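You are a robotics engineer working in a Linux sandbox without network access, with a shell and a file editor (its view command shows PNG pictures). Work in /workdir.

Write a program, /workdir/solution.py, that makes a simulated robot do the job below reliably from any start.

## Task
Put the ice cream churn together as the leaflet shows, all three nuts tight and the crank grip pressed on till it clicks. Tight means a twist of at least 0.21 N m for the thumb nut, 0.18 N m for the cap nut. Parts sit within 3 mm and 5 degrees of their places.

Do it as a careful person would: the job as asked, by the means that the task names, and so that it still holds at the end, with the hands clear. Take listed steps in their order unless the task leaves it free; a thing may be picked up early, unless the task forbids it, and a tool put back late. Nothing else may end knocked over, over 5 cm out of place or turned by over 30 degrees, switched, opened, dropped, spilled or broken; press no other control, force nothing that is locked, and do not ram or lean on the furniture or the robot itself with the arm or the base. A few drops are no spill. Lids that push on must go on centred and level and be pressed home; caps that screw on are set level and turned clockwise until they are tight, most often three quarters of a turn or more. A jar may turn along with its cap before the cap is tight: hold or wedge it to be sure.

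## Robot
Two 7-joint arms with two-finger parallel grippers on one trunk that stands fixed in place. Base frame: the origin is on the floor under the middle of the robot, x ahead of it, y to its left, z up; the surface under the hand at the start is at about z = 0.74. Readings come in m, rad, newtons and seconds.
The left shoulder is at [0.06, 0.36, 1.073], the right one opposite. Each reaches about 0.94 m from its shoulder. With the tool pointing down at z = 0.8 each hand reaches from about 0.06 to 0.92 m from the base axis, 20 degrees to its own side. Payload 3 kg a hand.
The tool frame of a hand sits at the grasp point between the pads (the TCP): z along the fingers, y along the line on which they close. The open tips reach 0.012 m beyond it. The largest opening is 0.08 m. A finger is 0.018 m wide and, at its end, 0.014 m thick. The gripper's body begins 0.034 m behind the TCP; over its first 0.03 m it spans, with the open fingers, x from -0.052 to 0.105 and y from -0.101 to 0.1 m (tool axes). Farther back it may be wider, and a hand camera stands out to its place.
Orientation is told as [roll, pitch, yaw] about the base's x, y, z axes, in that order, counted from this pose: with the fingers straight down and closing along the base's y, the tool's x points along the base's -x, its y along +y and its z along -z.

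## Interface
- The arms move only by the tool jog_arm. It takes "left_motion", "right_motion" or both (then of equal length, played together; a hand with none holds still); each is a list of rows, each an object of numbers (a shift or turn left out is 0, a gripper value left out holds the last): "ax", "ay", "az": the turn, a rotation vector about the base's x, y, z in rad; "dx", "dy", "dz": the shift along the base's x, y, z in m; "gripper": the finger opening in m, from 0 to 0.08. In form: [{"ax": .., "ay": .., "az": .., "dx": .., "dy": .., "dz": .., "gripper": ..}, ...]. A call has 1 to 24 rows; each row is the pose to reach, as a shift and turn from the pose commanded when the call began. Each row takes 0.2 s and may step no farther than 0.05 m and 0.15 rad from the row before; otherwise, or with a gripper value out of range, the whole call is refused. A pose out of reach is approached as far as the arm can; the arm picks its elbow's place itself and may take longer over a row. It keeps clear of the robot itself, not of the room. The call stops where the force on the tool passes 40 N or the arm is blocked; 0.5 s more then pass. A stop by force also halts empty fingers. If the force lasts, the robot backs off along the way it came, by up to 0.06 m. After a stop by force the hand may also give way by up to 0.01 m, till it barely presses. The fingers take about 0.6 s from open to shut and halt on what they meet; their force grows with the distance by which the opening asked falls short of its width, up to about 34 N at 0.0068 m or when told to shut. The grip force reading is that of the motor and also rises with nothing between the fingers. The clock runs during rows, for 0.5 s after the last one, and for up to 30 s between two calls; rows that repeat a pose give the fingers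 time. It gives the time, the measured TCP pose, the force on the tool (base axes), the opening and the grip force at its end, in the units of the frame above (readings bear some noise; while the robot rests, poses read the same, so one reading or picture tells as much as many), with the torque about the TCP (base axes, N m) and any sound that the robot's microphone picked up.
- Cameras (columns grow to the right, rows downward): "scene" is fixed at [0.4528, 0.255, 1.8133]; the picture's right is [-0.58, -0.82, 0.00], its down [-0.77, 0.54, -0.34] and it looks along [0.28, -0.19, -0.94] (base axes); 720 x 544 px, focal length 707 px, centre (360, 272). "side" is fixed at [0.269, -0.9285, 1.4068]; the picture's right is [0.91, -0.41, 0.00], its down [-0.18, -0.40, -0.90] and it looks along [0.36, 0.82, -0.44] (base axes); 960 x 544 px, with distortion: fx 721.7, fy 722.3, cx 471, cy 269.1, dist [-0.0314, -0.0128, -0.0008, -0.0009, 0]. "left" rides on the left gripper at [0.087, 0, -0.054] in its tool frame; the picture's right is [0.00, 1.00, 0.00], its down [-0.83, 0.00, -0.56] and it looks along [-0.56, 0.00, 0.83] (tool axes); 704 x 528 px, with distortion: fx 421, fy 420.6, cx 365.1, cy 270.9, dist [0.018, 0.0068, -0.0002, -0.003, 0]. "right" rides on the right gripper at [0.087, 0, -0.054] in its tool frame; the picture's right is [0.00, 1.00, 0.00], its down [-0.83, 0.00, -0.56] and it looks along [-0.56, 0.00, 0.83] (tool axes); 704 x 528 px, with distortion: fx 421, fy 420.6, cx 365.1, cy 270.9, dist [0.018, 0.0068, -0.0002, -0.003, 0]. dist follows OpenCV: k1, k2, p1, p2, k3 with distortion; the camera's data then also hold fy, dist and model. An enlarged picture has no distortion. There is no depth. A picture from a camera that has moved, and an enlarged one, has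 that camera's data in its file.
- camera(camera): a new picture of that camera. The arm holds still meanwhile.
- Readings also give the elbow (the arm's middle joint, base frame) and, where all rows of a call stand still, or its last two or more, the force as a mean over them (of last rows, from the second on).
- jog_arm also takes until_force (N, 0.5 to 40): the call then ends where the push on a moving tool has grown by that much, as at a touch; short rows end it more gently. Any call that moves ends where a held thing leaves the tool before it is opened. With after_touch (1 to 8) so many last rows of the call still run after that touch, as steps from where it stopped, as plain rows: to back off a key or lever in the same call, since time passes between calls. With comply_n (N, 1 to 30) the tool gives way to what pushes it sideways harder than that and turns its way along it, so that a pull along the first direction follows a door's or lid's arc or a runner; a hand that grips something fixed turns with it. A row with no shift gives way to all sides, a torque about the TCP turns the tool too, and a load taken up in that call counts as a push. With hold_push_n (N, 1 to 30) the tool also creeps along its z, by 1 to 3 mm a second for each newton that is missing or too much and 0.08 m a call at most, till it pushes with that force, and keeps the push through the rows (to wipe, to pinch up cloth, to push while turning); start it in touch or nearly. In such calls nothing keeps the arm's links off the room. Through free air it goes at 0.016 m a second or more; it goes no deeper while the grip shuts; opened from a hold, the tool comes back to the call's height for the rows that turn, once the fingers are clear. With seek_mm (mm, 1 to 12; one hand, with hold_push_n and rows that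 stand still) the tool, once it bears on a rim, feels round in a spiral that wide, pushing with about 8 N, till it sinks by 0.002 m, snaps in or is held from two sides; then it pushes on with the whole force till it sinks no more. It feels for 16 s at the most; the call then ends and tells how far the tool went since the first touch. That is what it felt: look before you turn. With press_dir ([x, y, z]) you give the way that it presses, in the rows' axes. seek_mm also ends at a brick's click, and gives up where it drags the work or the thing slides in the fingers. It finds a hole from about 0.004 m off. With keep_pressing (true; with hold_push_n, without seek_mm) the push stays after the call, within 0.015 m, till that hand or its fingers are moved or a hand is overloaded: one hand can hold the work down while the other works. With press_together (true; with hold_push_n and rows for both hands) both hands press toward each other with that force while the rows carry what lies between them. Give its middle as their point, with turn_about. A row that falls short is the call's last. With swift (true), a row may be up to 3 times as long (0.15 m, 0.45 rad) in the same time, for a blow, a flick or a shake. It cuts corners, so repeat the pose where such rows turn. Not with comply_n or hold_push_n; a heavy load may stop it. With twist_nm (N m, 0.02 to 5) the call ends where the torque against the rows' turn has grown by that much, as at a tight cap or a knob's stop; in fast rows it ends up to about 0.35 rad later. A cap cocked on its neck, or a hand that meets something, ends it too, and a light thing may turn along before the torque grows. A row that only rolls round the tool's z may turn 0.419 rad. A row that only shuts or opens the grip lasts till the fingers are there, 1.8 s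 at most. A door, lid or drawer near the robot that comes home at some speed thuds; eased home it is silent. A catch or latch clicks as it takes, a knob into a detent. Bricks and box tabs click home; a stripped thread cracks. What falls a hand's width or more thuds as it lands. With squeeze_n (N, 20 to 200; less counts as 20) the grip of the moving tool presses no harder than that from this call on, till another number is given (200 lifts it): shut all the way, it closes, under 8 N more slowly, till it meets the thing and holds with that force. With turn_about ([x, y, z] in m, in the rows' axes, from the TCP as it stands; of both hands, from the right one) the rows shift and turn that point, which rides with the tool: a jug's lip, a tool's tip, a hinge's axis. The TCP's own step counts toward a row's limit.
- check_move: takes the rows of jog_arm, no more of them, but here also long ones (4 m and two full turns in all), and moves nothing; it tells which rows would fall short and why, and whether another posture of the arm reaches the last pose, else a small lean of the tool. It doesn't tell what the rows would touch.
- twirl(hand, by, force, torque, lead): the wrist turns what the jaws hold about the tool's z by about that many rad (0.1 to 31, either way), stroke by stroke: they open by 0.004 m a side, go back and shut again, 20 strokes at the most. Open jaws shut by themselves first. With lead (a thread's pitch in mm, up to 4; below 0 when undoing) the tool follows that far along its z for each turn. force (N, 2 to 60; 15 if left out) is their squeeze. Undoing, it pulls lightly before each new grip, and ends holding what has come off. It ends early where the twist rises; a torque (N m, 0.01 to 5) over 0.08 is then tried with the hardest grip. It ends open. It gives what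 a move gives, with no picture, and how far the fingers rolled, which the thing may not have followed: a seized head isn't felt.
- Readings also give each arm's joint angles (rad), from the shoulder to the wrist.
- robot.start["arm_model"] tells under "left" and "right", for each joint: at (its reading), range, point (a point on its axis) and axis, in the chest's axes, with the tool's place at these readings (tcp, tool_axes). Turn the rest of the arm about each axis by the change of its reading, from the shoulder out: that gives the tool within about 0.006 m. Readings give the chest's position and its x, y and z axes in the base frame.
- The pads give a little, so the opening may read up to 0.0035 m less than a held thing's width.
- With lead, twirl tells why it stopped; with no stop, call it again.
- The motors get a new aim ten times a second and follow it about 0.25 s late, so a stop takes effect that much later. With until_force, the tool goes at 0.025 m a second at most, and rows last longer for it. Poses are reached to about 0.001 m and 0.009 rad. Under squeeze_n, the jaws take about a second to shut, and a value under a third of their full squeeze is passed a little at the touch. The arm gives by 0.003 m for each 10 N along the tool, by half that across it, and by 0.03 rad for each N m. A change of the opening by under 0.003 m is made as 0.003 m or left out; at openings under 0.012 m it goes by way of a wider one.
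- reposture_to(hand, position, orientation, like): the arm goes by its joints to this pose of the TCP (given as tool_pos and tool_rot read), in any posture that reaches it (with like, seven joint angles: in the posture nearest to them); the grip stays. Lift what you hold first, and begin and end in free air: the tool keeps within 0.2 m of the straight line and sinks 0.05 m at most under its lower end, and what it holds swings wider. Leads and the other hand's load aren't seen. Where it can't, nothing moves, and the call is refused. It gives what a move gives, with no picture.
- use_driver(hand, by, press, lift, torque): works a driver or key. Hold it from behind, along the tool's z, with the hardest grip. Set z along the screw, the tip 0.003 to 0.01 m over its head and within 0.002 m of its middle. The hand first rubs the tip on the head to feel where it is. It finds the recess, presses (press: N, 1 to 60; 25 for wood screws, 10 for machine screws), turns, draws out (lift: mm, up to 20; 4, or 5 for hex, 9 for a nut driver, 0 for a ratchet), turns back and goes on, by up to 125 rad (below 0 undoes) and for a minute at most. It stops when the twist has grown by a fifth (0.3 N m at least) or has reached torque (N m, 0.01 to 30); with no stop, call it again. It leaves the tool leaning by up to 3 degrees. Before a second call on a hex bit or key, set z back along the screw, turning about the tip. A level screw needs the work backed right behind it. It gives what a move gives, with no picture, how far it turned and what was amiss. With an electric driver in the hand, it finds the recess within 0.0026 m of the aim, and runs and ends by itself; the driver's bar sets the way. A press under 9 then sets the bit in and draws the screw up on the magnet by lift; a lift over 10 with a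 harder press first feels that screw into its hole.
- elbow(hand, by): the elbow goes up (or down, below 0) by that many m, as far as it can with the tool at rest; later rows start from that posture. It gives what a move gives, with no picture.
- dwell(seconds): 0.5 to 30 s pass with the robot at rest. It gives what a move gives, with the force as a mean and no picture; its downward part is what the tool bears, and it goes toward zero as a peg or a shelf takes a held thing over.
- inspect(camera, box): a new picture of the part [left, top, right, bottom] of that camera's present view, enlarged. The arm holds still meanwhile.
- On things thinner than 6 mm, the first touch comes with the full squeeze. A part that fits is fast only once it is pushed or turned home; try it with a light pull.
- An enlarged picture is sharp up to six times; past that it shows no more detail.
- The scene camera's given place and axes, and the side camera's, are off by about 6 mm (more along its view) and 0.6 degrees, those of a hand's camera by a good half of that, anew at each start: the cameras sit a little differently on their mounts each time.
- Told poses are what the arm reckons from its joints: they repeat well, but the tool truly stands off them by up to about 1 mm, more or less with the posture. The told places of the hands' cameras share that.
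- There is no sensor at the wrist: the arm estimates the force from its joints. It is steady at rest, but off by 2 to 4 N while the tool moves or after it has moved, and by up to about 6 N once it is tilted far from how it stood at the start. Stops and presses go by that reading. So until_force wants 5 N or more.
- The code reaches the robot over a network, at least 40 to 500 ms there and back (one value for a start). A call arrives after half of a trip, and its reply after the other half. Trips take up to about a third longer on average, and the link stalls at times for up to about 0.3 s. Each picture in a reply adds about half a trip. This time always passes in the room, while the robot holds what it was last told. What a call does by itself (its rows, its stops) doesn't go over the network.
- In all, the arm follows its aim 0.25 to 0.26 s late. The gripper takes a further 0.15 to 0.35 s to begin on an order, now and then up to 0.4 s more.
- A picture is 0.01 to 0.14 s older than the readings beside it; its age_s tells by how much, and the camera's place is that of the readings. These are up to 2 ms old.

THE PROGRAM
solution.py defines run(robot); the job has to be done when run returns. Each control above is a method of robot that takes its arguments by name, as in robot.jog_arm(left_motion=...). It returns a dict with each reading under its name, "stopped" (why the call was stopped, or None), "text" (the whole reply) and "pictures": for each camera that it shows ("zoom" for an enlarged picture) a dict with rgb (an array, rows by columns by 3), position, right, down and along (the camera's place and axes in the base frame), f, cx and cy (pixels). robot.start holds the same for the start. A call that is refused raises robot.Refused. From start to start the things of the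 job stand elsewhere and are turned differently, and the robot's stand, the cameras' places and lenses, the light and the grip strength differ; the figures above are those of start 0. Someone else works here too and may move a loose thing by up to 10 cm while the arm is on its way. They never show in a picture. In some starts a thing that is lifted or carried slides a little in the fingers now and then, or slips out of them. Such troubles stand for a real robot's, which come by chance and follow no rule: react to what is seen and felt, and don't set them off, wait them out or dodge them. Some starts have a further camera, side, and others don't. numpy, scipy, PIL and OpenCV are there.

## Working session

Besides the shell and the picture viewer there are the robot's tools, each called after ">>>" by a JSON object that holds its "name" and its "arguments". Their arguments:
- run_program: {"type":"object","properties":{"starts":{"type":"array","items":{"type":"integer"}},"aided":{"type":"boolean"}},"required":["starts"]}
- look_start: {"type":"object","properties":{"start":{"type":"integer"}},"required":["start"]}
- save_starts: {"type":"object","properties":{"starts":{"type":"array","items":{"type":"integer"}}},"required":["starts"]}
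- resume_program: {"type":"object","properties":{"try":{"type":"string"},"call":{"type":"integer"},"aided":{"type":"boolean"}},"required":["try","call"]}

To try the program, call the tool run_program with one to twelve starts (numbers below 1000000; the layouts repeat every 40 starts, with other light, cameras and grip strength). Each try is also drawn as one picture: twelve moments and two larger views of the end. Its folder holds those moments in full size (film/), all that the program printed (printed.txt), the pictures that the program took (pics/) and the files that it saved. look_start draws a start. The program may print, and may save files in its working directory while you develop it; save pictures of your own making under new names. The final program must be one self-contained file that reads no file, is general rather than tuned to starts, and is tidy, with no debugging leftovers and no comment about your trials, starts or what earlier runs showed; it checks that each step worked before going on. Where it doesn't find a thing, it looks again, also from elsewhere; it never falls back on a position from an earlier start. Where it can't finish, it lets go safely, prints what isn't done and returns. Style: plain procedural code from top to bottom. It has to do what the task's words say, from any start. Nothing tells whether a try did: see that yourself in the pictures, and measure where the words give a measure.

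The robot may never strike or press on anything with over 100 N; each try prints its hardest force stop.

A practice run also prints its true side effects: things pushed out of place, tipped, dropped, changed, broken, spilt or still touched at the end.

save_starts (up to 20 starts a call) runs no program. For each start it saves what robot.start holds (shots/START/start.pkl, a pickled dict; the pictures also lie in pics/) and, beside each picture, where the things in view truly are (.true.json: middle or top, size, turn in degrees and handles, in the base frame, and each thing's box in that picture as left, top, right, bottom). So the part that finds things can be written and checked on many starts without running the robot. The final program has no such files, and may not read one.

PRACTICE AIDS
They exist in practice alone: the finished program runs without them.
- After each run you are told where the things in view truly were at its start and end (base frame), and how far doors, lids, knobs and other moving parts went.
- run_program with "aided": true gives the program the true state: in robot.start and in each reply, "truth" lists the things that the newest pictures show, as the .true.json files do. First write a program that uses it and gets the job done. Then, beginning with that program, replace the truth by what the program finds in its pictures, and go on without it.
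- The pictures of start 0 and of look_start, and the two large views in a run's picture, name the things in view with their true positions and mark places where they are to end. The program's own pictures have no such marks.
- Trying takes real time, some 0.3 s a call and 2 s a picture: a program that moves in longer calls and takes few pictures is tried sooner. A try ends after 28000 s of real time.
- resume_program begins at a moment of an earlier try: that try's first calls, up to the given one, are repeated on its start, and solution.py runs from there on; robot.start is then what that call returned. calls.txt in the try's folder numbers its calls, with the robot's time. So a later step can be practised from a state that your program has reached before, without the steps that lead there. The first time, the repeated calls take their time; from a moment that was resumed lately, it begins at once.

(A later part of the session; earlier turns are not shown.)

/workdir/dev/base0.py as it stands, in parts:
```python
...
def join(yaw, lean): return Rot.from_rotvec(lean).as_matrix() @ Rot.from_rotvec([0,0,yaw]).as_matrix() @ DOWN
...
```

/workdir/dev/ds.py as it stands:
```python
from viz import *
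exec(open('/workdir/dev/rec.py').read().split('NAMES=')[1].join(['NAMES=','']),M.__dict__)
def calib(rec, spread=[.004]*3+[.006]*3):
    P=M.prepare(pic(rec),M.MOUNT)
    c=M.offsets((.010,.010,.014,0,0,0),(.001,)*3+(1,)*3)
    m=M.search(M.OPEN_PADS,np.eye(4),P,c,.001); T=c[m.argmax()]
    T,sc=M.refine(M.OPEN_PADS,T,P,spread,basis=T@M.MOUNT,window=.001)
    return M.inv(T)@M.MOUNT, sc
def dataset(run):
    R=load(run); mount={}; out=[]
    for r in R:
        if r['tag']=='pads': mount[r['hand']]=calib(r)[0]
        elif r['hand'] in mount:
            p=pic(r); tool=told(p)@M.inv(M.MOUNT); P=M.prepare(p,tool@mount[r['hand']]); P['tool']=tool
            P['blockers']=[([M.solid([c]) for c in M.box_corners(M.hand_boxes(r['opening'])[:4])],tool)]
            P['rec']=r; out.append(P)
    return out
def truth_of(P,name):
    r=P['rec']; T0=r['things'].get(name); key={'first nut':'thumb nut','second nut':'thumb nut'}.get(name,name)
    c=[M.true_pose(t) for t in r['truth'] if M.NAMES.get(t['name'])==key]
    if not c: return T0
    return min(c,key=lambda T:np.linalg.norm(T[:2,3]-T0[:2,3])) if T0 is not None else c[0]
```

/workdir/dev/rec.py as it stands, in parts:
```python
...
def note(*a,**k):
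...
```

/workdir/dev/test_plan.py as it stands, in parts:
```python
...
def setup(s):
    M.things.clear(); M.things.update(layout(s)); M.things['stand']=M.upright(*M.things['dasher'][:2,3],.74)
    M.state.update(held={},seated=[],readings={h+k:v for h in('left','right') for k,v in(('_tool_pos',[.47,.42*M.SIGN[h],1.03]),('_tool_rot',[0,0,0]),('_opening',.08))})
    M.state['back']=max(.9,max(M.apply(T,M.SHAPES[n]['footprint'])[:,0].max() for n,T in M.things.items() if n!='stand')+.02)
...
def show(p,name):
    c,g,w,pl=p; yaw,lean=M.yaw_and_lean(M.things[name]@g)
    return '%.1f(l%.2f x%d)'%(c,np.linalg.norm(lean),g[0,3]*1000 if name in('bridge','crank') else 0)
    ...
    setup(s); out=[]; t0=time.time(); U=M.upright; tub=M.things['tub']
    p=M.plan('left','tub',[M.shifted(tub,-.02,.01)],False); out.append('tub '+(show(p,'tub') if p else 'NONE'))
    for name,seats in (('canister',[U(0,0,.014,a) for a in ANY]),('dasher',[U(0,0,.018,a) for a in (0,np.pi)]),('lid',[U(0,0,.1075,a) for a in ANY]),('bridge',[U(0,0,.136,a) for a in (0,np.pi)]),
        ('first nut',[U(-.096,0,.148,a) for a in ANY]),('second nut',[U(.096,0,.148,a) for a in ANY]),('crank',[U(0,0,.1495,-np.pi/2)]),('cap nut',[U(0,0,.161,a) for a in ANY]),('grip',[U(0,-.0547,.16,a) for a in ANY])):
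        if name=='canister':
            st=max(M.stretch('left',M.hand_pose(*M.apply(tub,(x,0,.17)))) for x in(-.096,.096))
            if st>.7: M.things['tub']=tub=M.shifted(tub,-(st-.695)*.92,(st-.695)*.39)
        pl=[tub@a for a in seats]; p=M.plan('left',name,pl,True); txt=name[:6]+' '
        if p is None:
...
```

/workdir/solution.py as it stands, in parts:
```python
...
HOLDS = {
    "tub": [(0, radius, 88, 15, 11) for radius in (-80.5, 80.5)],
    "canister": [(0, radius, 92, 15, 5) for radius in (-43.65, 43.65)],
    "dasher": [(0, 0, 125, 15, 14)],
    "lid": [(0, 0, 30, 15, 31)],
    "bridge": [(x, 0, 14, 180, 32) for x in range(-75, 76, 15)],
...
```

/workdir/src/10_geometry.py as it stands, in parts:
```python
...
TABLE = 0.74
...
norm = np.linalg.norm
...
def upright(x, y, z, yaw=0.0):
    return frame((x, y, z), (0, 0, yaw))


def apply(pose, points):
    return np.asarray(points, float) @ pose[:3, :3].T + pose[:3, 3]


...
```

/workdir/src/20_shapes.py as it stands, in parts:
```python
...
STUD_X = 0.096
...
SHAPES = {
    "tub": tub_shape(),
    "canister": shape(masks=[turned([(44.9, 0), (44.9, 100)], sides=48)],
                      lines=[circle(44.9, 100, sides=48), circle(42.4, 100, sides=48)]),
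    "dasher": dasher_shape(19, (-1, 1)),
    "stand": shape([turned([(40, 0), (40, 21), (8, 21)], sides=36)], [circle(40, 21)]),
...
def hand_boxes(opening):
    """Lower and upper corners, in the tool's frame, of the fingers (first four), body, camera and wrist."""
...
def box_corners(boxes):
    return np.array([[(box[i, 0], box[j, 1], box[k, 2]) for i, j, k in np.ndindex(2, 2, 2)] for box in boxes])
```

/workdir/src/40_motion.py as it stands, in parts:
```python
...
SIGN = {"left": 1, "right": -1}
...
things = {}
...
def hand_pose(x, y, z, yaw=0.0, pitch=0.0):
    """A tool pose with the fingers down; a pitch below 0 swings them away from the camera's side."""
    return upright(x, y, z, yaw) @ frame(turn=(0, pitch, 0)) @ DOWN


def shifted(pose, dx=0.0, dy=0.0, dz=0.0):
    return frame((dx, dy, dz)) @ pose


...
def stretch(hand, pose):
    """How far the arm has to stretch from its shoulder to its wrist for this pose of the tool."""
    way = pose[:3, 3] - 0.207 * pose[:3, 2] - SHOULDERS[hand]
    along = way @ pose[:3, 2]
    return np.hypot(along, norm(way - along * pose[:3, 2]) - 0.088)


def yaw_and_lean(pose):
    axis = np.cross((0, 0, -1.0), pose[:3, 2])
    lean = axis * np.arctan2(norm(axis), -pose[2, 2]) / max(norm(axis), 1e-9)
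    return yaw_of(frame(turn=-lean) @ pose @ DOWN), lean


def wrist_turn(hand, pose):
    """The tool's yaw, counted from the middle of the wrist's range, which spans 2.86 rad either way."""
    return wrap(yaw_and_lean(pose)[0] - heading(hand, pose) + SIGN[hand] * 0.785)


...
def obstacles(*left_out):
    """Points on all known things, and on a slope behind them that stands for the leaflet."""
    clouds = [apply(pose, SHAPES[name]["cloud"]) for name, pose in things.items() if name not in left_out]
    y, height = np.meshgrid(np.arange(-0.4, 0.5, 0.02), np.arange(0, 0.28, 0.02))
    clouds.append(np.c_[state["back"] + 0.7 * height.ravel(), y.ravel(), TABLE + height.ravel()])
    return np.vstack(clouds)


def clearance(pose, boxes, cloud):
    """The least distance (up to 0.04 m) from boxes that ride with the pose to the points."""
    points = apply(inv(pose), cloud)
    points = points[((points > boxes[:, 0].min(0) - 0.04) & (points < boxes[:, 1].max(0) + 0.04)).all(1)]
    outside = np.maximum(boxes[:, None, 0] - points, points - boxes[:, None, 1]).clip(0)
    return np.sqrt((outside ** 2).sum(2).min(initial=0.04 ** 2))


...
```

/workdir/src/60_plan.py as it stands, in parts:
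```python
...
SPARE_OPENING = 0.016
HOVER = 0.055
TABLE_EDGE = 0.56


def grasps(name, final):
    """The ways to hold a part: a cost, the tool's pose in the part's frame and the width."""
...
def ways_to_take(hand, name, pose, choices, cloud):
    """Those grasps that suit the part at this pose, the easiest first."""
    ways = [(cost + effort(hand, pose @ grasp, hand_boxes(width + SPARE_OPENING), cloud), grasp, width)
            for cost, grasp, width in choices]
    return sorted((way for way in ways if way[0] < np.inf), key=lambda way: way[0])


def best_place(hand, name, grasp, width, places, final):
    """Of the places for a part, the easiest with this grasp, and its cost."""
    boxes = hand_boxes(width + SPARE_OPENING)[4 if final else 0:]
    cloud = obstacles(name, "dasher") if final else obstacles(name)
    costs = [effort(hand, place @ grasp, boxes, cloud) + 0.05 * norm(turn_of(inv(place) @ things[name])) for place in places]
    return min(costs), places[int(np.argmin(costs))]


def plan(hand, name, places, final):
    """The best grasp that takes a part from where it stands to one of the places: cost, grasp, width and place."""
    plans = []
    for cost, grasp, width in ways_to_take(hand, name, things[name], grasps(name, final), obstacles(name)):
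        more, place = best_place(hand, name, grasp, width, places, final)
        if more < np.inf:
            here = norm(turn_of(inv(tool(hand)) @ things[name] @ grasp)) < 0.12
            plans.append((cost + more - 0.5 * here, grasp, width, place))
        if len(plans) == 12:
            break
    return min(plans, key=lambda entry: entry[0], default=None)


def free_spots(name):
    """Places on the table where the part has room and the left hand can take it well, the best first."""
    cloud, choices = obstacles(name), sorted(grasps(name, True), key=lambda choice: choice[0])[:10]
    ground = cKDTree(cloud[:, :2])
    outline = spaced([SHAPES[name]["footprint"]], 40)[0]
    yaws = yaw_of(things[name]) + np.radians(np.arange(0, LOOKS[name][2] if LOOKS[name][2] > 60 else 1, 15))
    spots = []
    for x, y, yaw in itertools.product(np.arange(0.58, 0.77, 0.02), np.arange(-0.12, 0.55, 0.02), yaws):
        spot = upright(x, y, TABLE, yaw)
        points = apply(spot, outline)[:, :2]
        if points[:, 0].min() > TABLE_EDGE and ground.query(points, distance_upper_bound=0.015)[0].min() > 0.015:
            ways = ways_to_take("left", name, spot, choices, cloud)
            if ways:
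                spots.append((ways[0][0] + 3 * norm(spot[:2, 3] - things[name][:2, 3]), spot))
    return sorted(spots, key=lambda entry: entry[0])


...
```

```bash
cd /workdir; cat > /tmp/t1.py <<'E'
import sys; sys.path.insert(0,'/workdir/dev')
from test_plan import *
M.HOLDS['bridge']=[(x,0,14,180,32,.45) for x in range(-100,101,10)]
for s,name in [(k,'bridge') for k in (0,4,9,13,14,20,22,15,6,3)]+[(3,'first nut')]:
    setup(s); tub=M.things['tub']
    st=max(M.stretch('left',M.hand_pose(*M.apply(tub,(x,0,.17)))) for x in(-.096,.096))
    if st>.7: M.things['tub']=tub=M.shifted(tub,-(st-.695)*.92,(st-.695)*.39)
    for n in ('canister','dasher','lid')+(('bridge',) if name!='bridge' else ()): M.things[n]=M.things['tub']@M.upright(0,0,.02 if n!='bridge' else .136)
    for label,cloud in (('all',M.obstacles(name)),('tub only',M.obstacles(name,'first nut','second nut','cap nut','grip','crank'))):
      for h in M.SIGN:
        rows={}
        for c,g,w in M.grasps(name,False):
            T=M.things[name]@g
            if max(M.stretch(h,M.shifted(T,dz=u)) for u in (0,.055))>M.REACH or abs(M.wrist_turn(h,T))>2.55 or M.apply(T,M.box_corners(M.hand_boxes(0)[4:]))[...,2].min()<.75: continue
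            r=min(M.clearance(M.shifted(T,dz=u),M.hand_boxes(w+.016),cloud) for u in (0,.03)); x=int(round(g[0,3]*1000))
            if r>rows.get(x,(0,))[0]+.0005: rows[x]=(r,np.linalg.norm(M.yaw_and_lean(T)[1]))
        print(s,name,label,h,' '.join('%d:%.0f/%.2f'%(x,r*1000,l) for x,(r,l) in sorted(rows.items())))
E
python3 /tmp/t1.py
```

```text
0 bridge all left 
0 bridge all right -20:1/0.00 -10:1/0.00 0:1/0.15 10:2/0.15 20:5/0.15 30:4/0.30 40:6/0.30 50:4/0.45 60:6/0.45 70:4/0.60
0 bridge tub only left -100:20/0.75 -90:10/0.75 -80:1/0.75
0 bridge tub only right -100:20/0.75 -90:10/0.75 -80:1/0.75 -20:1/0.00 -10:1/0.00 0:1/0.15 10:2/0.15 20:5/0.15 30:4/0.30 40:6/0.30 50:4/0.45 60:6/0.45 70:4/0.60
4 bridge all left 
4 bridge all right 
4 bridge tub only left 
4 bridge tub only right 
9 bridge all left -100:20/0.30 -90:17/0.45 -80:10/0.45 -70:8/0.60 -60:5/0.75
9 bridge all right -100:20/0.30 -90:17/0.45 -80:10/0.45 -70:8/0.60 -60:5/0.75
9 bridge tub only left -100:33/0.75 -90:26/0.75 -80:18/0.75 -70:12/0.75 -60:6/0.75 -50:1/0.75
9 bridge tub only right -100:33/0.75 -90:26/0.75 -80:18/0.75 -70:12/0.75 -60:6/0.75 -50:1/0.75
13 bridge all left -100:7/0.45 -90:10/0.75 -80:3/0.75
13 bridge all right -100:7/0.45 -90:10/0.75 -80:3/0.75
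13 bridge tub only left -100:19/0.75 -90:10/0.75 -80:3/0.75
13 bridge tub only right -100:19/0.75 -90:10/0.75 -80:3/0.75
14 bridge all left -100:23/0.75 -90:18/0.75 -80:11/0.75 -70:6/0.75 -60:2/0.75
14 bridge all right -100:23/0.75 -90:18/0.75 -80:11/0.75 -70:6/0.75 -60:2/0.75
14 bridge tub only left -100:24/0.75 -90:18/0.75 -80:11/0.75 -70:6/0.75 -60:2/0.75
14 bridge tub only right -100:24/0.75 -90:18/0.75 -80:11/0.75 -70:6/0.75 -60:2/0.75
20 bridge all left -100:6/0.60 -90:4/0.75
20 bridge all right -100:6/0.60 -90:4/0.75
20 bridge tub only left -100:10/0.75 -90:4/0.75
20 bridge tub only right -100:10/0.75 -90:4/0.75
22 bridge all left -100:17/0.75 -90:12/0.60 -80:7/0.45 -70:5/0.60 -60:3/0.75
22 bridge all right -100:17/0.75 -90:12/0.60 -80:7/0.45 -70:5/0.60 -60:3/0.75
22 bridge tub only left -100:33/0.75 -90:25/0.75 -80:17/0.75 -70:9/0.75 -60:3/0.75
22 bridge tub only right -100:33/0.75 -90:25/0.75 -80:17/0.75 -70:9/0.75 -60:3/0.75
15 bridge all left -100:40/0.60 -90:38/0.75 -80:30/0.75 -70:23/0.75 -60:16/0.75 -50:9/0.75 -40:1/0.60
15 bridge all right -100:40/0.60 -90:38/0.75 -80:30/0.75 -70:23/0.75 -60:16/0.75 -50:9/0.75 -40:1/0.60 60:1/0.15 80:6/0.00 90:14/0.00 100:8/0.15
15 bridge tub only left -100:40/0.60 -90:38/0.75 -80:30/0.75 -70:23/0.75 -60:16/0.75 -50:9/0.75 -40:1/0.60
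15 bridge tub only right -100:40/0.60 -90:38/0.75 -80:30/0.75 -70:23/0.75 -60:16/0.75 -50:9/0.75 -40:1/0.60 60:1/0.15 80:6/0.00 90:14/0.00 100:8/0.15
6 bridge all left -100:7/0.45 -90:4/0.30 -80:4/0.15 -70:4/0.15 -60:7/0.15 -50:12/0.60 -40:8/0.60 -30:3/0.45
6 bridge all right -100:7/0.45 -90:4/0.30 -80:4/0.15 -70:4/0.15 -60:7/0.15 -50:12/0.60 -40:8/0.60 -30:3/0.45 60:2/0.00 70:2/0.15 80:4/0.15 90:6/0.15 100:5/0.30
6 bridge tub only left -100:40/0.30 -90:40/0.30 -80:40/0.45 -70:40/0.60 -60:37/0.75 -50:30/0.75 -40:20/0.60 -30:10/0.60 -20:1/0.60
6 bridge tub only right -100:40/0.30 -90:40/0.30 -80:40/0.45 -70:40/0.60 -60:37/0.75 -50:30/0.75 -40:20/0.60 -30:10/0.60 -20:1/0.60 60:2/0.00 70:2/0.15 80:4/0.15 90:6/0.15 100:5/0.30
3 bridge all left -100:31/0.00 -90:30/0.15 -80:30/0.15 -70:26/0.30 -60:20/0.45 -50:14/0.45 -40:11/0.60 -30:6/0.45 -20:1/0.60
3 bridge all right -100:31/0.00 -90:30/0.15 -80:30/0.15 -70:26/0.30 -60:20/0.45 -50:14/0.45 -40:11/0.60 -30:6/0.45 -20:1/0.60 20:1/0.00 30:1/0.15 40:2/0.15 50:3/0.15 60:2/0.30 70:3/0.30 80:2/0.45 90:3/0.45 100:2/0.60
3 bridge tub only left -100:40/0.30 -90:40/0.45 -80:40/0.75 -70:38/0.75 -60:33/0.75 -50:30/0.75 -40:23/0.60 -30:13/0.60 -20:4/0.60
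3 bridge tub only right -100:40/0.30 -90:40/0.45 -80:40/0.75 -70:38/0.75 -60:33/0.75 -50:30/0.75 -40:23/0.60 -30:13/0.60 -20:4/0.60 20:1/0.00 30:1/0.15 40:2/0.15 50:3/0.15 60:2/0.30 70:3/0.30 80:2/0.45 90:3/0.45 100:2/0.60
3 first nut all left 0:4/0.30
3 first nut all right 0:4/0.30
3 first nut tub only left 0:4/0.30
3 first nut tub only right 0:4/0.30
```

```bash
cd /workdir; python3 - <<'E'
p='src/60_plan.py'; s=open(p).read()
s=s.replace('''    cloud, choices = obstacles(name), sorted(grasps(name, True), key=lambda choice: choice[0])[:10]
''','''    cloud, choices = obstacles(name), [choice for choice in grasps(name, True) if choice[1][2, 2] < -0.999]
''')
s=s.replace('''        more, place = best_place(hand, name, grasp, width, places, final)
        if more < np.inf:
''','''        more, place = best_place(hand, name, grasp, width, places, final)
        if name == "tub":
            pull = (place - things[name])[:2, 3]
            more += 2 - 2 * (place[:2, :3] @ grasp[:3, 3]) @ pull / norm(grasp[:2, 3]) / norm(pull)
        if more < np.inf:
''').replace("        if len(plans) == 12:\n","        if len(plans) == 40:\n")
s+='''def fork_pose(tub, distance):
    """The right hand, level and with its camera down, at this distance from the churn's axis."""
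    return upright(*tub[:2, 3], TABLE + 0.15, FORK_HEADING) @ hand_pose(-distance, 0, 0, 0, -np.pi / 2 - 0.03)


def plan_tub():
    """The nearest place for the tub where its studs are within reach and it leaves room to take the other parts."""
    others, tub = obstacles("tub"), things["tub"]
    room, needs = cKDTree(others), []
    for index, name in enumerate(ORDER):
        cloud = obstacles("tub", *ORDER[:index + 1])
        ways = [(hand, way) for hand in SIGN for way in ways_to_take(hand, name, things[name], grasps(name, False), cloud)]
        if ways and norm(things[name][:2, 3] - tub[:2, 3]) < 0.3:
            needs.append((name, sorted(ways, key=lambda way: way[1][0])))
    best_cost, best = np.inf, tub
    shifts = itertools.product(np.arange(-10, 4) * 0.01, np.arange(-3, 9) * 0.01)
    for shift in sorted(shifts, key=norm):
        cost, place = 25 * norm(shift) + 0.5 * any(shift) + 3 * (norm(shift) > 0.043), shifted(tub, *shift)
        if cost >= best_cost:
            break
        cloud = apply(place, SHAPES["tub"]["cloud"])
        reaches = [stretch("left", hand_pose(*apply(place, (x, 0, 0.17)))) for x in (-STUD_X, STUD_X)]
        if max(*reaches, stretch("right", fork_pose(place, 0.06))) > 0.7 - 0.004 * any(shift) or place[0, 3] < 0.68:
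            continue
        if any(shift) and min(room.query(cloud - share * np.r_[shift, 0], distance_upper_bound=0.02)[0].min()
                              for share in (0, 0.4)) < 0.015:
            continue
        for name, ways in needs:
            least = np.inf
            for hand, (plain, grasp, width) in ways:
                if plain >= least:
                    break
                gap = clearance(things[name] @ grasp, hand_boxes(width + SPARE_OPENING), cloud)
                if gap > 0.01:
                    least = min(least, plain + 100 * max(0.022 - gap, 0))
            cost += min(max(least - ways[0][1][0] - 1, 0), 10)
        if cost < best_cost:
            best_cost, best = cost, place
    note("plan tub", "tub", best_cost, best, shift=best[:3, 3] - tub[:3, 3])  #D
    return best


'''
s=s.replace('TABLE_EDGE = 0.56\n','TABLE_EDGE = 0.56\nFORK_HEADING = 0.35\nORDER = ["canister", "dasher", "lid", "bridge", "first nut", "second nut", "crank", "cap nut", "grip"]\n')
open(p,'w').write(s)
p='dev/test_plan.py'; s=open(p).read()
a=s.index("    p=M.plan('left','tub'"); b=s.index("    for name,seats")
s=s[:a]+'''    new=M.plan_tub(); d=(new-tub)[:2,3]*1000; txt='tub %d,%d %.0fs '%(*d.round(),time.time()-t0)
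    if d.any():
        p=M.plan('left','tub',[new],False); txt+=show(p,'tub') if p else 'NONE'
    out.append(txt); M.things['tub']=tub=new
'''+s[b:]
a=s.index("        if name=='canister':"); b=s.index("        pl=[tub@a")
s=s[:a]+s[b:]
open(p,'w').write(s)
E
seq 0 23 | OMP_NUM_THREADS=1 xargs -P 2 -n 12 python3 dev/test_plan.py 2>&1 | sort -n | cut -d'|' -f1-7
```

```text
0 23s tub -10,10 2s 0.8 | canist -0.2 | dasher 0.1 | lid -0.0 | bridge FAIL NONE | first  0.7 | second 0.6 
1 17s tub 0,0 2s  | canist -0.3 | dasher 0.1 | lid 0.6(l0.15) | bridge 0.7(l0.00 x-20) | first  0.0 | second R-0.3>640,-120 0.1 
2 18s tub 0,0 2s  | canist -0.4 | dasher 0.0 | lid -0.4 | bridge 1.5(l0.00 x-60) | first  0.0 | second R-0.3>660,-99 -0.2 
3 19s tub 0,20 3s 1.8(l0.15) | canist 0.0 | dasher 0.1 | lid -0.4 | bridge 1.5(l0.00 x-60) | first  R0.8(l0.30)>720,-19 0.1 | second 0.1 
4 15s tub 0,60 2s 2.1(l0.15) | canist -0.3 | dasher 0.8(l0.15) | lid -0.4 | bridge 3.0(l0.15 x-60) | first  1.1 | second 0.5 
5 17s tub -10,0 2s 0.6 | canist -0.3 | dasher 0.1 | lid -0.4 | bridge 0.6 | first  0.3 | second 0.6 
6 20s tub -20,20 3s 0.8 | canist -0.2 | dasher 0.2 | lid 0.0 | bridge 3.1(l0.15 x-50) | first  0.2 | second R0.1>620,-99 0.0 
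7 15s tub 0,0 2s  | canist -0.4 | dasher 0.0 | lid -0.4 | bridge 0.6(l0.00 x-40) | first  -0.3 | second 0.3 
8 17s tub 0,0 2s  | canist -0.3 | dasher 0.4 | lid -0.4 | bridge 0.4(l0.00 x-30) | first  0.6 | second 0.6 
9 17s tub -10,40 2s 1.9(l0.30) | canist -0.4 | dasher 0.1 | lid -0.4 | bridge 1.2(l0.15 x-10) | first  -0.3 | second R0.3>640,-120 0.7 
10 18s tub 0,0 2s  | canist -0.4 | dasher 0.4(l0.15) | lid -0.4 | bridge 1.6(l0.00 x-60) | first  -0.3 | second R0.2>640,-120 0.2 
11 18s tub -30,10 2s 0.7 | canist 0.0 | dasher -0.3 | lid -0.4 | bridge 1.3(l0.00 x-60) | first  0.1 | second R0.6(l0.15)>620,-120 0.5 
12 18s tub 0,0 2s  | canist -0.3 | dasher 0.1 | lid -0.4 | bridge -0.0(l0.00 x-10) | first  -0.3 | second R0.4(l0.15)>620,-99 0.1 
13 18s tub 30,30 4s 1.7(l0.15) | canist -0.4 | dasher 0.1 | lid -0.4 | bridge 1.9(l0.00 x-60) | first  0.1 | second 0.0 
14 17s tub 30,20 5s 1.7(l0.30) | canist -0.4 | dasher 0.4(l0.15) | lid -0.4 | bridge 1.2(l0.00 x-40) | first  0.6 | second R0.3>660,-99 0.6 
15 19s tub 20,20 4s 0.8 | canist 0.1 | dasher 0.3(l0.15) | lid -0.4 | bridge 1.2(l0.00 x-40) | first  0.0 | second 0.5 
16 18s tub -10,0 2s 0.6 | canist 0.0 | dasher 0.2 | lid -0.4 | bridge 1.2(l0.00 x-50) | first  0.1 | second R0.1>640,-120 0.3 
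17 19s tub 0,0 2s  | canist -0.3 | dasher 0.1 | lid -0.4 | bridge 1.9(l0.15 x-50) | first  0.0 | second R0.1>620,-120 0.0 
18 17s tub 0,0 2s  | canist -0.4 | dasher 0.0 | lid -0.4 | bridge 1.3(l0.00 x-60) | first  -0.1 | second 0.1 
19 15s tub 0,0 2s  | canist -0.3 | dasher 0.3 | lid -0.4 | bridge 0.9(l0.00 x-40) | first  0.2 | second 2.2 
20 34s tub -40,10 3s 0.6 | canist -0.3 | dasher 1.0(l0.45) | lid -0.1 | bridge R2.1(l0.15 x20)>720,-59 0.8 | first  -0.3 | second R0.3>640,-59 0.0 
21 17s tub -20,20 2s 1.1 | canist 0.0 | dasher 0.4(l0.15) | lid -0.4 | bridge 1.1(l0.00 x-40) | first  0.1 | second 0.8 
22 19s tub 10,40 6s 1.0 | canist -0.3 | dasher 0.2 | lid -0.4 | bridge 0.5(l0.00 x-40) | first  0.1 | second 0.4 
23 16s tub -10,10 2s 0.9 | canist -0.4 | dasher 0.0 | lid -0.4 | bridge 0.3 | first  0.1 | second 1.2 
```

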